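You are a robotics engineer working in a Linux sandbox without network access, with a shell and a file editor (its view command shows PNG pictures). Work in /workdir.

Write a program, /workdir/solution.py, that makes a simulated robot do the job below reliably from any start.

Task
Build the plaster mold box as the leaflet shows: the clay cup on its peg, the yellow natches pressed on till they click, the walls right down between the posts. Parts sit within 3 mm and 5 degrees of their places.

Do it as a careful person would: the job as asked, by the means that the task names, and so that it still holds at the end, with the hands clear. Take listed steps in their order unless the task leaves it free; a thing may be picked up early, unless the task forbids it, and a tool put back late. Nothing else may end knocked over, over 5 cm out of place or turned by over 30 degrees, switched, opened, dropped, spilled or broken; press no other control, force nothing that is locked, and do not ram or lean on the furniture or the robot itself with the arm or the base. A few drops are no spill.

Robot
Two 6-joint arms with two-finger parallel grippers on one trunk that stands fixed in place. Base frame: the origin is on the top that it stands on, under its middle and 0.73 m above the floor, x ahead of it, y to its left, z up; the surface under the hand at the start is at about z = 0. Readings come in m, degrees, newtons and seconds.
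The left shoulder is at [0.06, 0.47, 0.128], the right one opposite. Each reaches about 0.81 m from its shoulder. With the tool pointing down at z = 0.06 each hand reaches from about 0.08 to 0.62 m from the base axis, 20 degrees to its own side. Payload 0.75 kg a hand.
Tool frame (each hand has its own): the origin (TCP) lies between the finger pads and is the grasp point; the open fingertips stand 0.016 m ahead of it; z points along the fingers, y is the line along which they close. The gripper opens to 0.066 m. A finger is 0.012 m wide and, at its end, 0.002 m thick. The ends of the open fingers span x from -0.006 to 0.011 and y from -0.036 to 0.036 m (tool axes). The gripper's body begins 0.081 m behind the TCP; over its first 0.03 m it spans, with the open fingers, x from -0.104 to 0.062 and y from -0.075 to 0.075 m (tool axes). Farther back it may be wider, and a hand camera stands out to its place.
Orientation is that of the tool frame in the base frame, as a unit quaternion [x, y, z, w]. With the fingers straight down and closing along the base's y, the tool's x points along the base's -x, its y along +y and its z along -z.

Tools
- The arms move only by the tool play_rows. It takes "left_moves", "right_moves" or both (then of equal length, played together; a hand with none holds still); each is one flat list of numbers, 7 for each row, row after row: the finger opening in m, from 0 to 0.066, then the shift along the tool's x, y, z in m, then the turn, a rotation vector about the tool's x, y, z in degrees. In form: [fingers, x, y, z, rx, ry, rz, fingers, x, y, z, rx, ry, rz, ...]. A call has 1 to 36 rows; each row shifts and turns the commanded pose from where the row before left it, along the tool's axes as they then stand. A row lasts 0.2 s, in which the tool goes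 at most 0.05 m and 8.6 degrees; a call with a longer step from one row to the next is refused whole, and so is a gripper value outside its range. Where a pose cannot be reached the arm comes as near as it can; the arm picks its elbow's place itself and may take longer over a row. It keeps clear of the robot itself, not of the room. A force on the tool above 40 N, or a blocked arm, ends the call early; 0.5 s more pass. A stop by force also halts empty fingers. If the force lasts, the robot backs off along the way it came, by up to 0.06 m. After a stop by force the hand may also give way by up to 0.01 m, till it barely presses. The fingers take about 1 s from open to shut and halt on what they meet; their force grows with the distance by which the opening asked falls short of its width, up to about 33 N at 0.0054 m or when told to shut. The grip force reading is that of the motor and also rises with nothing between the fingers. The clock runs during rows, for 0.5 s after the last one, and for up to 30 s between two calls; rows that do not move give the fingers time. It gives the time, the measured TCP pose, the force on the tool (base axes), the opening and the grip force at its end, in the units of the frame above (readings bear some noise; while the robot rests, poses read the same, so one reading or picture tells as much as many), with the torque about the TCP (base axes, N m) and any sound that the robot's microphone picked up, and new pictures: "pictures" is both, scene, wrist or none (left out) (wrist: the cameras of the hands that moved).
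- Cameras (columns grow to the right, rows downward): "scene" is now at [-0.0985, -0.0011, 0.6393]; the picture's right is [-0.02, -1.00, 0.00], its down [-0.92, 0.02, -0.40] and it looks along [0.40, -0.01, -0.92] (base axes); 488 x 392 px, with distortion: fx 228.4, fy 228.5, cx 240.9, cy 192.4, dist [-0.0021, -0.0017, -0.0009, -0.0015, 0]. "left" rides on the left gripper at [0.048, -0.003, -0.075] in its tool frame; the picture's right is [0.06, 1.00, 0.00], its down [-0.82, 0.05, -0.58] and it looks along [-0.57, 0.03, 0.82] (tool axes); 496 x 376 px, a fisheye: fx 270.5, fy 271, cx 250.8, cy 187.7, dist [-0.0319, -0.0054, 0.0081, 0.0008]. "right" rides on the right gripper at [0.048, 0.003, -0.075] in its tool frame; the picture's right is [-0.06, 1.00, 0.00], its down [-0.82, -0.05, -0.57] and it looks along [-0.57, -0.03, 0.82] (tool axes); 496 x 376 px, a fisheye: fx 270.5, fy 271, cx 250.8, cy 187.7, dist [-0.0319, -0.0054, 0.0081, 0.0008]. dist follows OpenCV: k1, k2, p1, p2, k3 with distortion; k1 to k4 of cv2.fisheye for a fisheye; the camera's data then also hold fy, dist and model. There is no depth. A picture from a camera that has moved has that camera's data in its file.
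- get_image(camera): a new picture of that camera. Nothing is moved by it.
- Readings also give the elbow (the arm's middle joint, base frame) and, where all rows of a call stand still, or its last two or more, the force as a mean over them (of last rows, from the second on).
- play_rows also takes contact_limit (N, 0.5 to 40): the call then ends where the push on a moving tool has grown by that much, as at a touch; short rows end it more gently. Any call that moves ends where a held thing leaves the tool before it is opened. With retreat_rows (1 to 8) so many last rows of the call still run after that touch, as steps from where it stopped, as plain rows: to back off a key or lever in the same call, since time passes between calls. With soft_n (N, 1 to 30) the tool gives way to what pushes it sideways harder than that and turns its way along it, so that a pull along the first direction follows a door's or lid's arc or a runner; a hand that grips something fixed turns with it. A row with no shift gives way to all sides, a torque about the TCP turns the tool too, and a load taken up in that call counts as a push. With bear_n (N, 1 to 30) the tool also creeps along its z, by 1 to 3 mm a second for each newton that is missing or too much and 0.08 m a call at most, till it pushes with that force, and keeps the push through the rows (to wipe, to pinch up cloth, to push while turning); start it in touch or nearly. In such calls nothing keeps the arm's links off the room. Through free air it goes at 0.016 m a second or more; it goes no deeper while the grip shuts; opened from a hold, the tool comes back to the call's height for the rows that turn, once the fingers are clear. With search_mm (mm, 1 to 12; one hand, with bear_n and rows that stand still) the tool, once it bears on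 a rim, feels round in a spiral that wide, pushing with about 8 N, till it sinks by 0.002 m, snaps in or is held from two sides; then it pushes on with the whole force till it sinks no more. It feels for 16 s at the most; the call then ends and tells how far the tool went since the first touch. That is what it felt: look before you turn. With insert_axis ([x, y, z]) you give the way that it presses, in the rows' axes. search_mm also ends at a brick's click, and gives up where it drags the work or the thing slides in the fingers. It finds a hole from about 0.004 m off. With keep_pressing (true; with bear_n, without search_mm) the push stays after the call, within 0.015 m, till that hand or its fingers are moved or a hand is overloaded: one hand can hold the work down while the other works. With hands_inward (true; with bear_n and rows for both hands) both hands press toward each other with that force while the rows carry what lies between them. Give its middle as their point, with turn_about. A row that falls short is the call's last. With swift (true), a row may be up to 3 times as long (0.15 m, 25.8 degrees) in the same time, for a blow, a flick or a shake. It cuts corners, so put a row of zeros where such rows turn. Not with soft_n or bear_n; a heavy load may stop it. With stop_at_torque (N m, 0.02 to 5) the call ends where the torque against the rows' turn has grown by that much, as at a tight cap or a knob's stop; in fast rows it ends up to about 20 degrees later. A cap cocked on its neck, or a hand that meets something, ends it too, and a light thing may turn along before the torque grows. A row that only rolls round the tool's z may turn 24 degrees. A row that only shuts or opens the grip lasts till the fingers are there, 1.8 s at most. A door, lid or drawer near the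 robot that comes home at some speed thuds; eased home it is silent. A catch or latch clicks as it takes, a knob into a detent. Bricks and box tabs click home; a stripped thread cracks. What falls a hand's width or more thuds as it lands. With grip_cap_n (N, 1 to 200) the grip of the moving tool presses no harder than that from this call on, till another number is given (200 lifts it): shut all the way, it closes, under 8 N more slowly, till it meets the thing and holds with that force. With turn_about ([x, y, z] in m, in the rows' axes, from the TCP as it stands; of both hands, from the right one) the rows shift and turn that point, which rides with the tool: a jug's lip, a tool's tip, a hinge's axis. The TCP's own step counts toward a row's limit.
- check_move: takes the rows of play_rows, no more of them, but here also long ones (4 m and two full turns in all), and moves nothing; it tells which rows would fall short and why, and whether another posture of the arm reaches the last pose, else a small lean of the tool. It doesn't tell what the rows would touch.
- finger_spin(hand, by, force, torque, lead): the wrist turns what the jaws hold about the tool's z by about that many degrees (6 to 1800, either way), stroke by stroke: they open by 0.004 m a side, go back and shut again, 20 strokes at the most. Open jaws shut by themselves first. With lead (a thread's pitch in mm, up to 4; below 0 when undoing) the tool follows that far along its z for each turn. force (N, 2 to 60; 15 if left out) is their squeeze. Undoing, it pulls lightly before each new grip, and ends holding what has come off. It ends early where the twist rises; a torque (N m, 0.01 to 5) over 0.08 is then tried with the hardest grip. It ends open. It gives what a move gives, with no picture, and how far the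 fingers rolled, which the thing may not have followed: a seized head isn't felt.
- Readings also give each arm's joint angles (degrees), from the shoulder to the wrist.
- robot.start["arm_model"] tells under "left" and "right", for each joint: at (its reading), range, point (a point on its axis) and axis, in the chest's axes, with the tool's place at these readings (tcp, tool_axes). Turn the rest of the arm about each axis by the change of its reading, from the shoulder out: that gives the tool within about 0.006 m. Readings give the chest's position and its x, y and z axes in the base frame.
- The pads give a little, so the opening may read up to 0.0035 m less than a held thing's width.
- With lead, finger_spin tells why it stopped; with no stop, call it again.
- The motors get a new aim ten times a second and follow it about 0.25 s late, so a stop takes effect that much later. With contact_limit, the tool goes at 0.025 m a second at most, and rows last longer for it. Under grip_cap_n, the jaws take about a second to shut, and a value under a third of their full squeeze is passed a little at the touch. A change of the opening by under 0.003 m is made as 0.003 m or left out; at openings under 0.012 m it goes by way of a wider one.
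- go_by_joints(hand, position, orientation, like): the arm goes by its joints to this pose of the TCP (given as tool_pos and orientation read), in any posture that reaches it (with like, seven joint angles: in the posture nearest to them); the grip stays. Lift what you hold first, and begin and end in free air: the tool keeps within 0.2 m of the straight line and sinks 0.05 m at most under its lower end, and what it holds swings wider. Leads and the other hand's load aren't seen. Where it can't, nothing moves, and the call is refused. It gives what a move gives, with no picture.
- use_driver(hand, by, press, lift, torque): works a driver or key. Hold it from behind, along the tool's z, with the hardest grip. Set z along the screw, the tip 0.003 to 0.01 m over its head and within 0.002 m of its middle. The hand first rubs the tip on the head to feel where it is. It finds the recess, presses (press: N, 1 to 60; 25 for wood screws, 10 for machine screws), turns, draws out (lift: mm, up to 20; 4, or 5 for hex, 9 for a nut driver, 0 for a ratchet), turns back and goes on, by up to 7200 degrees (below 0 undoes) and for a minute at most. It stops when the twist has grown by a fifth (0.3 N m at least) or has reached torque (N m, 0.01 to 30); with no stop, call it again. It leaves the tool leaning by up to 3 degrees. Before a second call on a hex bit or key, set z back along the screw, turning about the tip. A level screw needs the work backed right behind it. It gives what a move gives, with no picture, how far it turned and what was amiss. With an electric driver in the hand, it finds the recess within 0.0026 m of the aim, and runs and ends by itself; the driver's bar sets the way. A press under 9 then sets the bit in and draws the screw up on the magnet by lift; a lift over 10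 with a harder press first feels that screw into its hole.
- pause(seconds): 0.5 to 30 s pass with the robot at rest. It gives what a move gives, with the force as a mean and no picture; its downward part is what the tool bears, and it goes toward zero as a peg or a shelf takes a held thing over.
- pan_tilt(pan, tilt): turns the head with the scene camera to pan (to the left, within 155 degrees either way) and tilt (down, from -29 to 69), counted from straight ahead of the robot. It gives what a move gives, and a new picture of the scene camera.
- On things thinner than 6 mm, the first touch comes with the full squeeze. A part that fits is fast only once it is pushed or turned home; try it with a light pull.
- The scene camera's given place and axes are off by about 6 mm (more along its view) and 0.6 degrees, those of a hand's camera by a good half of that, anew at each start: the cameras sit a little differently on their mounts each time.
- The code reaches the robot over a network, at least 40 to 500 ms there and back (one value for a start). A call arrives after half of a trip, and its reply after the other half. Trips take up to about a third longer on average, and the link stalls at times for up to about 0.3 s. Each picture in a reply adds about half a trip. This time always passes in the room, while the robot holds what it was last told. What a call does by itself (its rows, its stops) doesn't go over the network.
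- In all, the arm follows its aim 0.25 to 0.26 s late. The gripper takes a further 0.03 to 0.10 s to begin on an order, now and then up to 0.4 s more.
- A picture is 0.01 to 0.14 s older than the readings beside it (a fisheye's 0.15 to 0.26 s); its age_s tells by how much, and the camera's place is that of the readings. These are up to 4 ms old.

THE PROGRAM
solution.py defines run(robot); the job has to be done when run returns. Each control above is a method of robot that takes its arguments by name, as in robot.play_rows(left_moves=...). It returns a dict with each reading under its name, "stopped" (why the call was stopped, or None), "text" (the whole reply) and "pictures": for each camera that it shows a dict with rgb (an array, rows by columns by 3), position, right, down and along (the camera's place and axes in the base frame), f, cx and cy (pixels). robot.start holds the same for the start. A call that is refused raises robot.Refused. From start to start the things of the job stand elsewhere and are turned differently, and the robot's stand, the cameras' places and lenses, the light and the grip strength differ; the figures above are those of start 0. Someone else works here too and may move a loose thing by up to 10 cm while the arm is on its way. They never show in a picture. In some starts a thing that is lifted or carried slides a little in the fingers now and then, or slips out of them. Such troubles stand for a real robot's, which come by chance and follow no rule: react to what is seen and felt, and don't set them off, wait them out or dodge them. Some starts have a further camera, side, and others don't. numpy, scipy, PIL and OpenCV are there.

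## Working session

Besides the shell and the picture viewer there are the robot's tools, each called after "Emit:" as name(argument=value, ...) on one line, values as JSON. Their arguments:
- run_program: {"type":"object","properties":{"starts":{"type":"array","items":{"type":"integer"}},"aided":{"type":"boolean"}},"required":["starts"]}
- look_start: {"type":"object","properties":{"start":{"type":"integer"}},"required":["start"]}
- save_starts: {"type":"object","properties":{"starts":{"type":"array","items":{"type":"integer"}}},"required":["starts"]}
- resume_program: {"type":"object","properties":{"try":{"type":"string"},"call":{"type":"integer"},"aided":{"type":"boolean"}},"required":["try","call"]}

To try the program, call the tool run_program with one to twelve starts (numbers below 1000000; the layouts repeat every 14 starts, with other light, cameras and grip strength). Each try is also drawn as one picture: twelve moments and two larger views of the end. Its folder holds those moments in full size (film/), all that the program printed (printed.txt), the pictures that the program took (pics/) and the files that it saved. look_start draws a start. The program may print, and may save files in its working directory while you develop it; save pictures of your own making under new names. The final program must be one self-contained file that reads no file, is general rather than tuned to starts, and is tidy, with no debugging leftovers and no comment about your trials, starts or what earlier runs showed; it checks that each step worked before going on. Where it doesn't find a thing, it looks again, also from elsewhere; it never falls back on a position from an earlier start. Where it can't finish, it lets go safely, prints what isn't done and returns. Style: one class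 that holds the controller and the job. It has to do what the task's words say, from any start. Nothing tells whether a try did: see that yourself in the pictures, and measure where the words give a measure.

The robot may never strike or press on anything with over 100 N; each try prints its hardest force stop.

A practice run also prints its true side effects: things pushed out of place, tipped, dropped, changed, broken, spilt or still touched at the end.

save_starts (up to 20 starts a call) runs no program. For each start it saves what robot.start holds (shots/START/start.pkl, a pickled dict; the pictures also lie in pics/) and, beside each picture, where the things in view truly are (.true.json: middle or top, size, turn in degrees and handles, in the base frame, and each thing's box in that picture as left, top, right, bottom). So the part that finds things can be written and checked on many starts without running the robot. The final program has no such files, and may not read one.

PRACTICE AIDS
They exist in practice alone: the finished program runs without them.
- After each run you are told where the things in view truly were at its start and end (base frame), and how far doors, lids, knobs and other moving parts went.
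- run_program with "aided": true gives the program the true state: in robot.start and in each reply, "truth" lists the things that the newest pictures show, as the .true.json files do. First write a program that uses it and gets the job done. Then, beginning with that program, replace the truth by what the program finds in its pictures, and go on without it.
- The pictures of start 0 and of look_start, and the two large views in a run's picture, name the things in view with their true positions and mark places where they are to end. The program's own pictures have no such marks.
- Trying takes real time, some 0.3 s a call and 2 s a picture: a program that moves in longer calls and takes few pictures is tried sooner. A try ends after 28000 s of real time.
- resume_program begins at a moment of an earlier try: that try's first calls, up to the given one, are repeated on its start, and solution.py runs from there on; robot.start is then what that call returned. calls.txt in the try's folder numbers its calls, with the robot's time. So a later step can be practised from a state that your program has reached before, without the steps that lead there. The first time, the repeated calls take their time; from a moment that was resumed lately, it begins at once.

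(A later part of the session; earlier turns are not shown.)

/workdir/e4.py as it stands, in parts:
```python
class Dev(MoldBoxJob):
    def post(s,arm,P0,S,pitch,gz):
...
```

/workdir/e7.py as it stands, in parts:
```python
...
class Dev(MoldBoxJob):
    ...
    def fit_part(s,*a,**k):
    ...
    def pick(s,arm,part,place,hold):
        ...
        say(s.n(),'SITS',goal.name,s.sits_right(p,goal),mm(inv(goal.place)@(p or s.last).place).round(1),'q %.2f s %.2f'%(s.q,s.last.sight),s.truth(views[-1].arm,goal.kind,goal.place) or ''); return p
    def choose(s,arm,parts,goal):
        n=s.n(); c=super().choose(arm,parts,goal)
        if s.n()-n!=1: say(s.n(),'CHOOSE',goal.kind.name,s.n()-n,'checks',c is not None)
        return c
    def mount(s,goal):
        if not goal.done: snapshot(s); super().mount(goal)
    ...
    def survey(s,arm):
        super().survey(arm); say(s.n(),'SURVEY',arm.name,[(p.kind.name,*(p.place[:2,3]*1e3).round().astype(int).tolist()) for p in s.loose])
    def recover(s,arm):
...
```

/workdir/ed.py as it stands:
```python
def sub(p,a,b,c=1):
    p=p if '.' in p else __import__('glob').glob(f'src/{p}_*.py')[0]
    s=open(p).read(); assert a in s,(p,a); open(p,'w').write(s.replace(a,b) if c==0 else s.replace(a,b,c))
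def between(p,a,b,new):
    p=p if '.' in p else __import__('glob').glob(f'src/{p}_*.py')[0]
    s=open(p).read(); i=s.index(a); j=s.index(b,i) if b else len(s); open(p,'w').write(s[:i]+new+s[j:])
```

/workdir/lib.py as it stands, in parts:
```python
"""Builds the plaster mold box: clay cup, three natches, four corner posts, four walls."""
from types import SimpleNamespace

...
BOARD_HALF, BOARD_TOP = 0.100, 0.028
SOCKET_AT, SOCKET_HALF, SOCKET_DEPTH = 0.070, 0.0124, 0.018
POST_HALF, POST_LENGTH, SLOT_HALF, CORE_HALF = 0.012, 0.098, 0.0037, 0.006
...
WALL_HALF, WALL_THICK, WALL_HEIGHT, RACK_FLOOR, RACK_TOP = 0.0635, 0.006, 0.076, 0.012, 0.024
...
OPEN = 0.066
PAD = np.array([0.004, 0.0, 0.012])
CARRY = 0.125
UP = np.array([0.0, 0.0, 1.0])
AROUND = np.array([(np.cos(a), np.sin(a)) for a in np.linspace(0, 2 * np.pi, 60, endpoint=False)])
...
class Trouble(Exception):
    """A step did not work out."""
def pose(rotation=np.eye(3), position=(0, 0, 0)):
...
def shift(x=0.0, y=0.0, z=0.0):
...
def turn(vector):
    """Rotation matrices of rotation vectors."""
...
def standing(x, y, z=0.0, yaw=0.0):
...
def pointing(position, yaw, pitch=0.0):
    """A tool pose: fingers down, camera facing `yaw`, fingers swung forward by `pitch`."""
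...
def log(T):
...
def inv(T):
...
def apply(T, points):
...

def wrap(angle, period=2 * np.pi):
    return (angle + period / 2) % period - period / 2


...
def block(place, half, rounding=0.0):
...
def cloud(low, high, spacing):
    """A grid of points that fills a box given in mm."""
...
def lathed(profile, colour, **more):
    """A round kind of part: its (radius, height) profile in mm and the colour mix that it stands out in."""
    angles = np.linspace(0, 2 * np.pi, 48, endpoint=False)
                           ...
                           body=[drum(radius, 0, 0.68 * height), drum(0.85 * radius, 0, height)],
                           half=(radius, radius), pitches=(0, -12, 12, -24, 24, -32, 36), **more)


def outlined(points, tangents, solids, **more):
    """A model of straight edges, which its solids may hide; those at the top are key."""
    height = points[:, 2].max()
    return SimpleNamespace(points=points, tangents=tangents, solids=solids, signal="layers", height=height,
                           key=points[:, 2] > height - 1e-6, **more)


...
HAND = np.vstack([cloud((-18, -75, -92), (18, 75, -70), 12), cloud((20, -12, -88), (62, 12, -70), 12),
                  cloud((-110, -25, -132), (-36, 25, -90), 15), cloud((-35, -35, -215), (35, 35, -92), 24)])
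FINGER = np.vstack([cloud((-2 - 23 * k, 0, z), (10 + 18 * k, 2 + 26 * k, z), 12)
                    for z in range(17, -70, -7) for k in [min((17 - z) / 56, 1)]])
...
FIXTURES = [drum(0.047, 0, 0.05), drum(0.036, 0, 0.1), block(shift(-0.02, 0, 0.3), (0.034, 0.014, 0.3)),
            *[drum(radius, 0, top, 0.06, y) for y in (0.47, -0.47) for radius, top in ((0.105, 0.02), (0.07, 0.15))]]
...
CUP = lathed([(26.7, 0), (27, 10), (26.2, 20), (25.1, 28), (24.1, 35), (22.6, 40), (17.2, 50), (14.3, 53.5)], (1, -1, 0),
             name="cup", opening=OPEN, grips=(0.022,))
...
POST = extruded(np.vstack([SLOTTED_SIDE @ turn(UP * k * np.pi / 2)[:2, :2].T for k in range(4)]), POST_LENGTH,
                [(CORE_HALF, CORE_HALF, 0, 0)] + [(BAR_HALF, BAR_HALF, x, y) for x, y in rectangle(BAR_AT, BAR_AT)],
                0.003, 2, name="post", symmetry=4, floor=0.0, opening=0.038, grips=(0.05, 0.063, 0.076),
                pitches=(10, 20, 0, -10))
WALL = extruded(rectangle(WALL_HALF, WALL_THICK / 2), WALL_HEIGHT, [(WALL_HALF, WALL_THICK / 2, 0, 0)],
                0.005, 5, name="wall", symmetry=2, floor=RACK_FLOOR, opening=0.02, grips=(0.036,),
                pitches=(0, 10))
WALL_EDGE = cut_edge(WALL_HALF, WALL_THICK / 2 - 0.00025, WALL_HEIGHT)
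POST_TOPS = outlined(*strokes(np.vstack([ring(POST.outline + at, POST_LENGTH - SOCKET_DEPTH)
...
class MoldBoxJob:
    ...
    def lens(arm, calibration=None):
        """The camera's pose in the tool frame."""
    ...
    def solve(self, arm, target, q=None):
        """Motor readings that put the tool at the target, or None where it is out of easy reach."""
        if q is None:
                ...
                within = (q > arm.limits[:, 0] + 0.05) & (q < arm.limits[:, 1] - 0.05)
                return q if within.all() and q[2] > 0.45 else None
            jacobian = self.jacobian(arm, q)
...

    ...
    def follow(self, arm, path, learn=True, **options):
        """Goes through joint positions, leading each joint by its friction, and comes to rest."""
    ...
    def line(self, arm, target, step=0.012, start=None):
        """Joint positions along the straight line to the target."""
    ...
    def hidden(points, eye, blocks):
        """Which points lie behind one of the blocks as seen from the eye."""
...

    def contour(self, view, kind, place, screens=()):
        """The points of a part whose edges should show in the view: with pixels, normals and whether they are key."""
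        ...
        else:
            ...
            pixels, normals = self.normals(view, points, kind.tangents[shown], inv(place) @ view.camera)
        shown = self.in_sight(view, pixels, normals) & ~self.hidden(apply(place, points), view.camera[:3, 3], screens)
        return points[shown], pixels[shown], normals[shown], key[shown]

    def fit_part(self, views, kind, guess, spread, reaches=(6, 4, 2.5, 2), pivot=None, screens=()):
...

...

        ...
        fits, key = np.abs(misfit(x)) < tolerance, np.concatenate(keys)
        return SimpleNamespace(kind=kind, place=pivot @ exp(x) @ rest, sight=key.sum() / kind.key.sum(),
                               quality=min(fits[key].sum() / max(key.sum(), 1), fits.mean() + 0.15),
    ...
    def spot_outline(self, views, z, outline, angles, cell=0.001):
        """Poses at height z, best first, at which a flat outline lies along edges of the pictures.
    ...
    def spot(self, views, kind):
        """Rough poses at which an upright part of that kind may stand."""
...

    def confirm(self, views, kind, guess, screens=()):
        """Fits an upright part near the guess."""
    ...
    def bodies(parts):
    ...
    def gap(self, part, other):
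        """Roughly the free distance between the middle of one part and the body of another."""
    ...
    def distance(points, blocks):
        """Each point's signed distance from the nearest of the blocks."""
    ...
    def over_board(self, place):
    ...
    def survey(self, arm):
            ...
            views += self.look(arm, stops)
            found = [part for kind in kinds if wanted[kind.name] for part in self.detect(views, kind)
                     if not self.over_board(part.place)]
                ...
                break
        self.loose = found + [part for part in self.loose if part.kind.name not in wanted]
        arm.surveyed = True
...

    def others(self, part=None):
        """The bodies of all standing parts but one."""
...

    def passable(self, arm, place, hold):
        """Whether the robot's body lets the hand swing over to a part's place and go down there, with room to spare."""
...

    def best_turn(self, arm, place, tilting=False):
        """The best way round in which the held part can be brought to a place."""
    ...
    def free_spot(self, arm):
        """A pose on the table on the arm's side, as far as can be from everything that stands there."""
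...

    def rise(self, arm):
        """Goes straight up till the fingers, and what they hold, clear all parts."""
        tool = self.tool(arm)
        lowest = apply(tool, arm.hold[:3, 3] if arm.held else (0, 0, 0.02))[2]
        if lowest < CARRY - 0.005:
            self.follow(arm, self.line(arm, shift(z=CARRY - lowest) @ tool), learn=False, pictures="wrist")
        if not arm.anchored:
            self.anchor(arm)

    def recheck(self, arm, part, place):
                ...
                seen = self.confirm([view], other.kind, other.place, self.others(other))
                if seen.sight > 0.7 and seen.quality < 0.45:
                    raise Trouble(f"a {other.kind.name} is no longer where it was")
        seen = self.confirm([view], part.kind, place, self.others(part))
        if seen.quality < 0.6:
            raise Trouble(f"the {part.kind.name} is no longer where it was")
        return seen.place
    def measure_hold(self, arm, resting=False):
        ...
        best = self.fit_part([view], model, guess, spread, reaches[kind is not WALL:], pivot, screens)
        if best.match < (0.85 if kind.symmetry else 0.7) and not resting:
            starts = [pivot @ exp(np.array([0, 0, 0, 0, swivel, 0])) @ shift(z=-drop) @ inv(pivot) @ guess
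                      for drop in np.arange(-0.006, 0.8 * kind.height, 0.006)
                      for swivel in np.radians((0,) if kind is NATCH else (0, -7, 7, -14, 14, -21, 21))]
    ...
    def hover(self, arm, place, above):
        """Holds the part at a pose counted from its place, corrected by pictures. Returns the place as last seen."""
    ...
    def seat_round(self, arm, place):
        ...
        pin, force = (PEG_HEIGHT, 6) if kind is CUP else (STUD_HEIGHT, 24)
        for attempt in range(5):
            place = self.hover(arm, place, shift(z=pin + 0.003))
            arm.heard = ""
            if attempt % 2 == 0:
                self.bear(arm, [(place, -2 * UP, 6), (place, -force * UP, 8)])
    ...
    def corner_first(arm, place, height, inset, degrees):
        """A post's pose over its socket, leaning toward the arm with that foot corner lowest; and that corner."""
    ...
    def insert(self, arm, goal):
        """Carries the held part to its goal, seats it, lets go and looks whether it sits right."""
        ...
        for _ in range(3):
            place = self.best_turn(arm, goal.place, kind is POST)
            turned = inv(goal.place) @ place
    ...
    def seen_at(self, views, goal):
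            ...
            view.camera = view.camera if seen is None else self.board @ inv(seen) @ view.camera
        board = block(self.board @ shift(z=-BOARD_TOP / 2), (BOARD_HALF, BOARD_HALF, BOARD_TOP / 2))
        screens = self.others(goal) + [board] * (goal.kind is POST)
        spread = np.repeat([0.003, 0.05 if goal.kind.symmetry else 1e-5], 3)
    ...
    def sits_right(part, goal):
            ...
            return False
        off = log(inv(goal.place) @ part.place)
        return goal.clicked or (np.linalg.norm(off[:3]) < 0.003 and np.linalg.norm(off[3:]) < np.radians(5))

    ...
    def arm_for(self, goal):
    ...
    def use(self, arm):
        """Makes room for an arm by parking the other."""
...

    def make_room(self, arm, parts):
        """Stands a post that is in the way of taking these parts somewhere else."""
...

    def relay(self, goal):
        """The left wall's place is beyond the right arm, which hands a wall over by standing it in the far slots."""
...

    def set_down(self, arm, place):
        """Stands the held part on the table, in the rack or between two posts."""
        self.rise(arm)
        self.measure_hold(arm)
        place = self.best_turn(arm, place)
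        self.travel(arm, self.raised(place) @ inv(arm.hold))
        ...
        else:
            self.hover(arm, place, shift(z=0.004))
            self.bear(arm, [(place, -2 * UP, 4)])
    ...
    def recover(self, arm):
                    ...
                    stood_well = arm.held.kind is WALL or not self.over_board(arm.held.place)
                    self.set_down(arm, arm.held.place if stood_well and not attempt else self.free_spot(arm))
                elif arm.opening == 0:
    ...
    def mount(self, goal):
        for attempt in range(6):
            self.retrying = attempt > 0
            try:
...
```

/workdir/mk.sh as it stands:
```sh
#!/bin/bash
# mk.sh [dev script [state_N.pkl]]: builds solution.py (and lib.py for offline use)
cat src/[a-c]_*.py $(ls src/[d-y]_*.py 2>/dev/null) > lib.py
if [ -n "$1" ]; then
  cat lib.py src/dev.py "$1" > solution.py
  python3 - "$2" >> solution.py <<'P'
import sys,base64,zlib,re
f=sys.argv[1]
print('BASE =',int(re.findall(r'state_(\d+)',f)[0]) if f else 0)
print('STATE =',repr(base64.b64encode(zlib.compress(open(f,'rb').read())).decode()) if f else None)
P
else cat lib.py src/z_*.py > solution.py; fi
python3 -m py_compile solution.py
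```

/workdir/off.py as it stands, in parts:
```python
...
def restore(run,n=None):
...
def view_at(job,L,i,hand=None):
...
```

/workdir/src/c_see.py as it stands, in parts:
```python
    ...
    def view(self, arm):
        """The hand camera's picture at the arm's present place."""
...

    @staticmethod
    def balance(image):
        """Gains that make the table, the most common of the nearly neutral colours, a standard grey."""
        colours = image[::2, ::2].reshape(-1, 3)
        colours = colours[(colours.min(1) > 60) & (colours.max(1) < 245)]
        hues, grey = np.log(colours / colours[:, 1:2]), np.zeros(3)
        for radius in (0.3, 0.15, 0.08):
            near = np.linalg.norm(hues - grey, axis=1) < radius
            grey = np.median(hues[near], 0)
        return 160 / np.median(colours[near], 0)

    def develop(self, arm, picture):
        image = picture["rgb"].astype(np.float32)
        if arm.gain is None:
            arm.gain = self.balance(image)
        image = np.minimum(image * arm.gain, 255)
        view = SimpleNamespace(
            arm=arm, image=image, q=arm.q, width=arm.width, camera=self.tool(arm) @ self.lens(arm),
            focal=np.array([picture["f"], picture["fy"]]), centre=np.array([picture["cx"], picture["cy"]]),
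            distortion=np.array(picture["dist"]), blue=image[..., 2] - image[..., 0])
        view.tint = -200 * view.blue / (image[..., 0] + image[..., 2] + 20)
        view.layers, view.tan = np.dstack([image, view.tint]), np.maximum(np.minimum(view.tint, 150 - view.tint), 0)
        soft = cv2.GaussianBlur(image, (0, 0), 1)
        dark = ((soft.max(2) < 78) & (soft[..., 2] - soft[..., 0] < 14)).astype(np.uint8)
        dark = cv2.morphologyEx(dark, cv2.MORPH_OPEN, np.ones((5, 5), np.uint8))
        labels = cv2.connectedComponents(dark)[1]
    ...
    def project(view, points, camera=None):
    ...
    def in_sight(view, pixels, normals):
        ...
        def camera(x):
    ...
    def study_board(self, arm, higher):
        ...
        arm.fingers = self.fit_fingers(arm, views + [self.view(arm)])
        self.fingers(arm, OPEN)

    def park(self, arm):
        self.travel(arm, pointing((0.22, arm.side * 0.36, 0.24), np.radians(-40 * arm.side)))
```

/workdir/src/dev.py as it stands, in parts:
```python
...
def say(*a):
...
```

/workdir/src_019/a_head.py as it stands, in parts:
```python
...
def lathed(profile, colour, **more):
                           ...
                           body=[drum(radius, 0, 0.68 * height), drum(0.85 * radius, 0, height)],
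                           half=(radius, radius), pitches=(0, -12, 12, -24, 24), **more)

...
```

View /workdir/v/a.png

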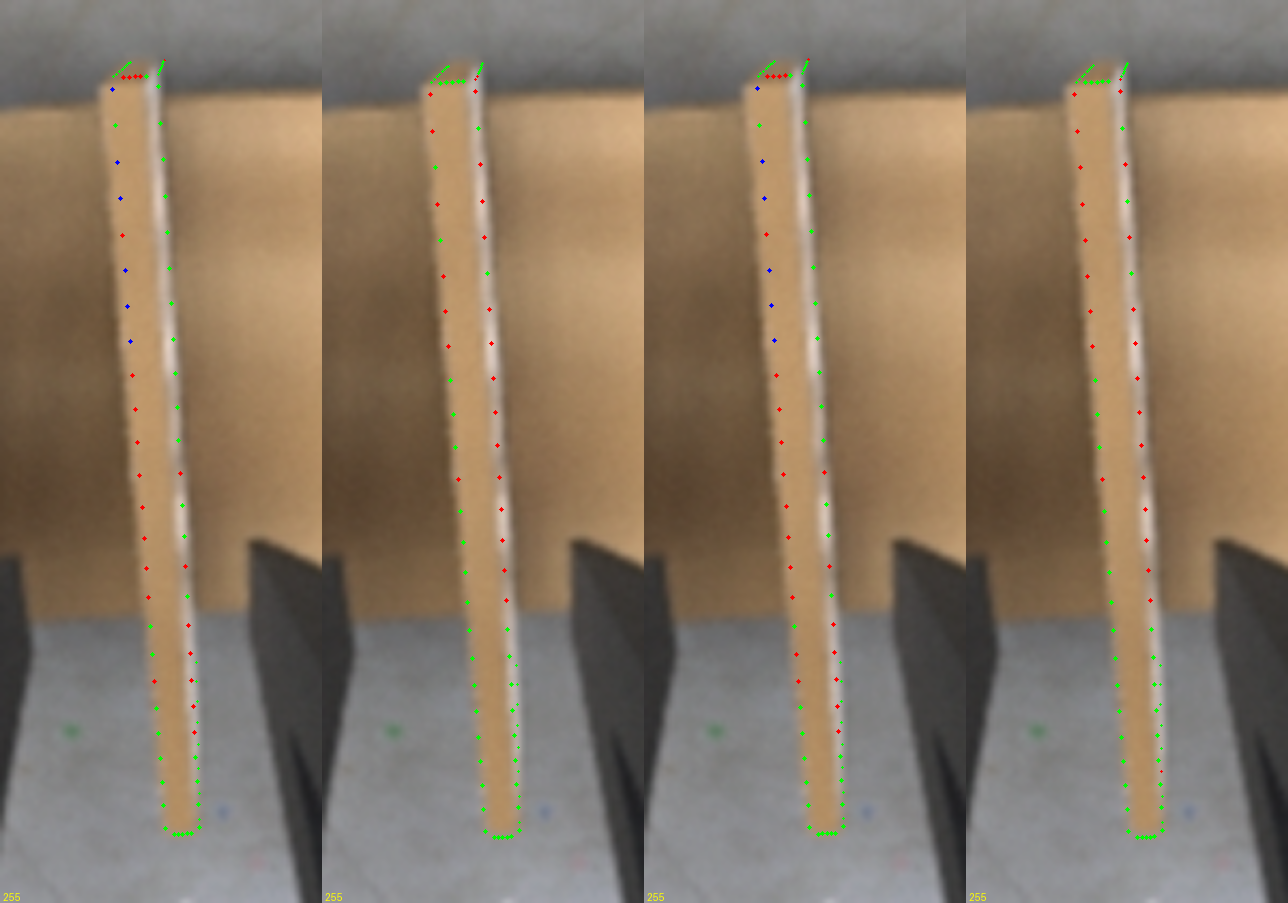

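```bash
cd /workdir && cp -r src src_020 && cat > /tmp/ed3.py <<'E'
import sys; sys.path.insert(0,'/workdir')
from ed import *
sub('a','pitches=(0, -12, 12, -24, 24, -32, 36), **more)','pitches=(0, -12, 12, -24, 24), **more)')
sub('a','''def wrap(''','''def lying(place):
    return abs(place[2, 2]) < 0.7


def wrap(''')
sub('a','''    """A model of straight edges, which its solids may hide; those at the top are key."""
    height = points[:, 2].max()
    return SimpleNamespace(points=points, tangents=tangents, solids=solids, signal="layers", height=height,
                           key=points[:, 2] > height - 1e-6, **more)''','''    """A model of straight edges, which its solids may hide."""
    return SimpleNamespace(points=points, tangents=tangents, solids=solids, signal="layers", height=points[:, 2].max(), **more)''')
sub('a','''WALL_EDGE = ''','''POST_FACE = np.array([(x * POST_LENGTH / 2, y) for y, xs in [(POST_HALF, (1, -1)), (SLOT_HALF, (-1, 1)), (-SLOT_HALF, (1, -1)),
                                                            (-POST_HALF, (-1, 1))] for x in xs])
STEEP_PITCHES = (52, -38, 36, -32, 62, 75, -50, 90)
WALL_EDGE = ''')
sub('b','return q if within.all() and q[2] > 0.45 else None','return q if within.all() and q[2] > 0.45 and q[4] > 0.35 else None')
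# --- pictures
between('d','    def contour(','        shown = self.in_sight(view, pixels, normals) &','''    @staticmethod
    def key(kind, place):
        """Which points of a model tell most; of straight edges, those on the face that is up."""
        if kind.signal != "layers":
            return kind.key
        axis = np.abs(place[2, :3]).argmax()
        heights = kind.points[:, axis] * place[2, axis]
        return heights > heights.max() - 1e-6

    def contour(self, view, kind, place, screens=()):
        """The points of a part whose edges should show in the view: with pixels, normals and whether they are key."""
        eye, key = apply(inv(place), view.camera[:3, 3]), self.key(kind, place)
        if kind.signal == "tint":
            pixels = self.project(view, apply(place, kind.points))
            outermost = (pixels @ AROUND.T).argmax(0)
            points, pixels, normals = kind.points[outermost], pixels[outermost], AROUND
        else:
            if kind.signal == "tan":
                rays = eye - kind.points
                shown = ((rays * kind.facing).sum(1) > 0) & ((rays * kind.beyond).sum(1) <= 0)
            else:
                shown = ~self.hidden(kind.points, eye, kind.solids)
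            points, key = kind.points[shown], key[shown]
            pixels, normals = self.normals(view, points, kind.tangents[shown], inv(place) @ view.camera)
''')
sub('d','sight=key.sum() / kind.key.sum(),','sight=key.sum() / self.key(kind, guess).sum(),')
between('d','    def confirm(','    @staticmethod\n    def bodies','''    def spot_fallen(self, views, kind):
        """Rough poses at which a part may lie on the table or on the board."""
        if kind is not POST:
            return []
        found = [place for view in views for floor in (0, BOARD_TOP)
                 for place in self.spot_outline([view], floor + 2 * POST_HALF, POST_FACE, np.radians(np.arange(0, 180, 3)), 0.0015)[:3]
                 if self.over_board(place) == (floor > 0)]
        return [self.laid(kind, place @ shift(z=-2 * POST_HALF)) for place in found]

    @staticmethod
    def laid(kind, spot):
        """The pose of a part that lies along the x axis of a spot."""
        return spot @ pose(turn([0, np.pi / 2, 0]), (-kind.height / 2, 0, kind.half[0]))

    def confirm(self, views, kind, guess, screens=()):
        """Fits a part near the guess, at the same height and lean unless it lies and several views show it."""
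        if kind is WALL:
            screens = [*screens, block(guess, (0.3, 0.3, RACK_TOP - RACK_FLOOR + 0.002))]
        free = lying(guess) and len(views) > 1
        spread = np.maximum([0.005, 0.005, 0.005 * free, 0.1 * free, 0.1 * free, 0.1 * (kind.symmetry or lying(guess))], 1e-5)
        return self.fit_part(views, kind, guess, np.minimum(spread, 0.1), (10, 6, 4, 2.5, 2)[not free:],
                             shift(*apply(guess, UP * kind.height / 2)), screens)

    def detect(self, views, kind, guesses, known=()):
        """The parts of that kind that the views bear out near the guesses, apart from the known ones."""
        parts, found = [self.confirm(views, kind, guess, self.bodies(known)) for guess in guesses], []
        for part in sorted(parts, key=lambda part: -part.quality):
            if part.quality > 0.7 and part.sight > 0.7 and all(self.gap(part, other) > -0.004 for other in known) \\
                    and all(self.gap(part, other) > (-0.004 if lying(part.place) else 0.002) for other in found):
                found.append(part)
        return found

''')
# --- planning
between('e','''            found = [part for kind in kinds if wanted''','        self.loose = found','''            found = [part for kind in kinds if wanted[kind.name] for part in self.detect(views, kind, self.spot(views, kind))
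                     if not self.over_board(part.place)]
            for kind in missing(found):
                found += self.detect(views, kind, self.spot_fallen(views, kind), found + self.seated())
            if not missing(found):
                break
''')
sub('e','''        self.fingers(arm, OPEN)
        views = []
''','''
        def missing(found):
            return [kind for kind in kinds if sum(part.kind is kind for part in found) < wanted[kind.name]]
        self.fingers(arm, OPEN)
        views = []
''')
between('e','    def others(','    def passable(','''    def seated(self):
        return [goal for goal in self.goals if goal.done]

    def others(self, part=None):
        """The bodies of all parts but one."""
        return self.bodies([other for other in self.loose + self.seated() if other is not part])

    def slab(self):
        """The board's body."""
        return block(self.board @ shift(z=-BOARD_TOP / 2), (BOARD_HALF, BOARD_HALF, BOARD_TOP / 2))

    @staticmethod
    def raised(place):
        """A part's pose lifted to where it is carried; one that lies needs room to be turned upright."""
        return shift(z=CARRY + 0.045 * lying(place) - place[2, 3]) @ place

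    def merit(self, arm, kind, hold, places, obstacles):
        """How good it is to have a part at these poses: free room about the hand in mm, less awkward reach."""
        tools, stretch = [place @ inv(hold) for place in places], 0.0
        fingers = FINGER + (0, kind.opening / 2, 0)
        hand = np.vstack([apply(tool, HAND) for tool in tools])
        points = np.vstack([hand] + [apply(tool, np.r_[fingers, fingers * (1, -1, 1)]) for tool in tools])
        if hand[:, 2].min() < 0.01 or points[:, 2].min() < -0.001:
            return -np.inf
        room, body, leaflet = (self.distance(points, blocks).min() for blocks in (obstacles, FIXTURES, self.leaflet))
        room = min(room, self.distance(hand if self.over_board(places[0]) else points, [self.slab()]).min())
        if min(room, body) < 0.001 or leaflet < -0.04:
            return -np.inf
        for tool in tools + [self.raised(places[0]) @ inv(hold)]:
            q = self.solve(arm, tool)
            if q is None:
                return -np.inf
            stretch = max(stretch, 0.3 * abs(q[5]) + abs(q[3]) + 10 * max(0.8 - q[2], 0))
        return 1000 * min(room, body, 0.012) + 300 * min(body, 0.025) + 500 * min(leaflet, 0.01) - stretch

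    def turns(self, arm, kind, hold, places, obstacles):
        """The (merit, pose) of each workable way round in which a part looks the same at one of the places, best first."""
        if kind is POST:
            places = places + [place @ pose(turn([np.pi, 0, 0]), POST_LENGTH * UP) for place in places if lying(place)]
        options = []
        for place in places:
            in_socket = kind is POST and self.over_board(place) and not lying(place)
            for yaw in np.linspace(0, 2 * np.pi, kind.symmetry or 24, endpoint=False):
                turned = place @ standing(0, 0, 0, yaw)
                poses = [turned] + ([self.corner_first(arm, turned, SOCKET_DEPTH, 0.0, 10)[0]] if in_socket else [])
                options.append((self.merit(arm, kind, hold, poses, obstacles), turned))
        return sorted((option for option in options if np.isfinite(option[0])), key=lambda option: -option[0])

''')
between('e','    def best_turn(','','''    def best_turn(self, arm, places):
        """The best of the places, and the best way round, for the held part."""
        for _, turned in self.turns(arm, arm.held.kind, arm.hold, places, self.others())[:30]:
            if self.passable(arm, turned, arm.hold):
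                return turned
        raise Trouble(f"the {arm.held.kind.name} sits badly in the hand")

    def choose(self, arm, parts, places, pitches):
        """Which part to take to one of the places, its pose as the hand is to face it, and the hold; or None.

        A long part is taken so near to one end that the camera sees past that end."""
        options = []
        for kind in [part.kind for part in parts[:1]]:
            aside = max(kind.half[0] + PAD[0] + 0.008 - self.lens(arm)[0, 3], 0)
            for height, pitch in product(kind.grips, pitches):
                hold = shift(*PAD) @ inv(pointing((-aside, 0, height), 0, np.radians(pitch)))
                cost = 0.2 * abs(pitch - pitches[0]) * (pitches is not STEEP_PITCHES) + 150 * (height - kind.grips[0])
                takes = [(merit, part, place) for part in parts
                         for merit, place in self.turns(arm, kind, hold, [part.place], self.others(part))]
                ends = self.turns(arm, kind, hold, places, self.others())[:6] if takes else []
                options += [(merit + ends[0][0] - cost, part, place, hold, ends) for merit, part, place in takes if ends]
        for _, part, place, hold, ends in sorted(options, key=lambda option: -option[0])[:100]:
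            if self.passable(arm, place, hold) and any(self.passable(arm, end, hold) for _, end in ends):
                return part, place, hold
        return None

    def free_spots(self, arm):
        """Poses on the table on the arm's side, well apart and as far as can be from everything that is there."""
        grid, spots = cloud((140, 170, 20), (320, 380, 20), 15) * (1, arm.side, 1), []
        room = self.distance(grid, self.others() + FIXTURES + self.leaflet + [self.slab()])
        while len(spots) < 4 and room.max() > (0.06 if spots else 0):
            spots.append(grid[room.argmax(), :2])
            room[np.linalg.norm(grid[:, :2] - spots[-1], axis=1) < 0.05] = 0
        return [standing(*spot, 0, yaw) for spot in spots for yaw in np.radians([0, 35, 70])]
''')
sub('a','from types import SimpleNamespace','from itertools import product\nfrom types import SimpleNamespace')
# --- handling
between('f','    def rise(','        if not arm.anchored:','''    def rise(self, arm):
        """Goes straight up till the hand, and what it holds, clear all parts."""
        tool = self.tool(arm)
        height = CARRY - apply(tool, np.r_[HAND, [0.02 * UP]])[:, 2].min()
        if arm.held:
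            height = (self.raised(tool @ arm.hold) - tool @ arm.hold)[2, 3]
        if height > 0.005:
            self.follow(arm, self.line(arm, shift(z=height) @ tool), learn=False, pictures="wrist")
''')
sub('f','if seen.sight > 0.7 and seen.quality < 0.45:','if seen.sight > 0.7 and seen.match < 0.45:')
sub('f','''        if seen.quality < 0.6:
''','''        if seen.sight < 0.3:
            return place
        if seen.match < 0.6:
''')
sub('f','''        if best.match < (0.85 if kind.symmetry else 0.7) and not resting:''','''        before_rack = kind is WALL and not self.over_board(guess)
        if best.match < (0.6 if before_rack else 0.85 if kind.symmetry else 0.7) and not resting:''')
sub('f','np.arange(-0.006, 0.8 * kind.height, 0.006)','np.arange(-0.012, 0.8 * kind.height, 0.006)')
sub('f','''        for attempt in range(5):
            place = self.hover''','''        for attempt in range(2):
            place = self.hover''')
sub('f','if attempt % 2 == 0:','if attempt == 0:')
sub('f','self.best_turn(arm, goal.place, kind is POST)','self.best_turn(arm, [goal.place])')
sub('f','''        board = block(self.board @ shift(z=-BOARD_TOP / 2), (BOARD_HALF, BOARD_HALF, BOARD_TOP / 2))
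        screens = self.others(goal) + [board] * (goal.kind is POST)''','''        screens = self.others(goal) + [self.slab()] * (goal.kind is POST)''')
sub('f','''        off = log(inv(goal.place) @ part.place)
''','''        off = log(inv(goal.place) @ part.place) * (1, 1, 0.5 if goal.kind is CUP else 1, 1, 1, 1)
''')
between('f','    def make_room(','    def relay(','''    def rearrange(self, arm, parts):
        """Stands a part that has fallen, or is hard to get at, on a free spot; else clears a post out of its way,
        or at least lays it where there is more room."""
        spots = self.free_spots(arm)
        in_the_way = [post for post in self.loose if post.kind is POST and not lying(post.place)
                      and any(0 < self.gap(part, post) < 0.1 for part in parts)]
        fallen = [part for part in parts if lying(part.place)]
        flat = [self.laid(part.kind, spot @ standing(0, 0, 0, yaw)) for part in fallen[:1] for spot in spots
                for yaw in (0, np.pi / 2)]
        for things, places, pitches in ((parts, spots, STEEP_PITCHES), (in_the_way, spots, POST.pitches),
                                        (fallen, flat, STEEP_PITCHES)):
            choice = self.choose(arm, things, places, pitches)
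            if choice:
                self.pick(arm, *choice)
                return self.set_down(arm, places)

    def bring(self, goal, part=None):
        """Takes that part, or else the handiest loose one, and seats it at the goal."""
        arm, kind = self.use(self.arm_for(goal)), goal.kind
        if not (part or arm.surveyed):
            self.survey(arm)
        parts = [part] if part else [other for other in self.loose if other.kind is kind]
        choice = self.choose(arm, parts, [goal.place], kind.pitches)
        if choice is None:
            if kind is not WALL:
                self.rearrange(arm, parts)
            raise Trouble(f"no {kind.name} was ready to be taken")
        self.pick(arm, *choice)
        self.insert(arm, goal)

''')
sub('f','''    def set_down(self, arm, place):
        """Stands the held part on the table, in the rack or between two posts."""''','''    def set_down(self, arm, places):
        """Puts the held part down at one of the places: on the table, in the rack or between two posts."""''')
sub('f','place = self.best_turn(arm, place)','place = self.best_turn(arm, places)')
sub('f','self.hover(arm, place, shift(z=0.004))','self.hover(arm, place, inv(place) @ shift(z=0.004) @ place)')
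sub('f','self.set_down(arm, arm.held.place if stood_well and not attempt else self.free_spot(arm))','self.set_down(arm, [arm.held.place] if stood_well and not attempt else self.free_spots(arm))')
sub('f','for attempt in range(6):\n            self.retrying','for attempt in range(8):\n            self.retrying')
between('e7.py','    def choose(','    def mount(','''    def choose(s,arm,parts,places,pitches):
        n=s.n(); t=time.process_time(); c=super().choose(arm,parts,places,pitches)
        if s.n()-n!=2: say(s.n(),'CHOOSE',len(parts),len(places),s.n()-n,'checks',c is not None,'%.1fs'%(time.process_time()-t))
        return c
''')
sub('e7.py',"[(p.kind.name,*(p.place[:2,3]*1e3).round().astype(int).tolist()) for p in s.loose])","[(p.kind.name+'~'*int(lying(p.place)),*(apply(p.place,UP*p.kind.height/2)*1e3).round().astype(int).tolist()[:2+int(lying(p.place))]) for p in s.loose])")
E
python3 /tmp/ed3.py && ./mk.sh e7.py && cat > t48.py <<'E'
from off import *
import time
job,L=restore('020_start34',200)
I=[i for i in range(198,210) if 'left' in L[i][2]['pictures']]
print(I,[g.done for g in job.goals])
V=[view_at(job,L,i) for i in I]
for n in (5,len(V)):
    t=time.time(); G=job.spot_fallen(V[:n],POST); t1=time.time()
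    F=job.detect(V[:n],POST,G,job.seated()); print(n,len(G),t1-t,time.time()-t1)
    for p in F: print((apply(p.place,UP*0.049)*1e3).round(1),p.place[:3,2],p.place[2,:3],p.quality,p.match,p.sight)
print(sorted((round(job.confirm(V,POST,g).quality,2) for g in G),reverse=True))
arm=job.left; job.loose=F; job.passable=lambda *a:True
spots=job.free_spots(arm); print([(s[:2,3]*1e3).round() for s in spots[::3]])
t=time.time(); print(job.choose(arm,F,[job.goals[7].place],POST.pitches)); c=job.choose(arm,F,spots,STEEP_PITCHES); print(time.time()-t)
part,place,hold=c; G=inv(hold); print('pitch',np.degrees(np.arcsin(G[0,2])),apply(G,PAD),np.degrees(job.solve(arm,place@inv(hold))))
for m,P in job.turns(arm,POST,hold,spots,job.others())[:5]: print(m,P[:2,3],np.degrees(job.solve(arm,P@inv(hold))))
E
python3 t48.py
```

```text
[200, 201, 204, 205, 206, 207, 208, 209] [True, True, True, True, True, True, False, False, False, False, False, False]
5 23 2.6066396236419678 1.333012580871582
[213.9 190.1  12.1] [-0.95  0.32 -0.02] [-0.99 -0.15 -0.02] 0.967741935483871 0.9349987872908077 1.0333333333333334
8 36 4.3338234424591064 3.055743932723999
[214.  190.4  12.4] [-0.95  0.32 -0.01] [-0.99 -0.17 -0.01] 0.9479166666666666 0.9079205974842768 1.6
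[np.float64(0.95), np.float64(0.52), np.float64(0.52), np.float64(0.52), np.float64(0.52), np.float64(0.52), np.float64(0.5), np.float64(0.5), np.float64(0.49), np.float64(0.49), np.float64(0.48), np.float64(0.47), np.float64(0.47), np.float64(0.46), np.float64(0.45), np.float64(0.45), np.float64(0.45), np.float64(0.44), np.float64(0.44), np.float64(0.44), np.float64(0.44), np.float64(0.44), np.float64(0.44), np.float64(0.43), np.float64(0.42), np.float64(0.42), np.float64(0.42), np.float64(0.41), np.float64(0.4), np.float64(0.4), np.float64(0.39), np.float64(0.39), np.float64(0.38), np.float64(0.37), np.float64(0.36), np.float64(0.31)]
[array([260., 380.]), array([320., 380.]), array([215., 335.]), array([170., 305.])]
None
5.719752550125122
pitch -50.00000000004029 [0.   0.   0.05] [ 85.97   5.55 138.97 -60.8   45.47 118.87]
24.386478888336814 [0.26 0.38] [ 21.8   20.84 111.52   4.52  96.3    5.35]
24.19743034193192 [0.17 0.3 ] [ 70.95  15.37 120.23 -11.22  91.03  -9.17]
24.177655583030013 [0.32 0.38] [ 11.38  28.19  98.57  11.96 101.27  13.39]
24.153550772361296 [0.26 0.38] [ 13.25  19.76 113.45  13.23  94.62  13.66]
24.00173503736608 [0.17 0.3 ] [ 79.89  12.08 125.5  -19.34  86.66 -15.62]
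```

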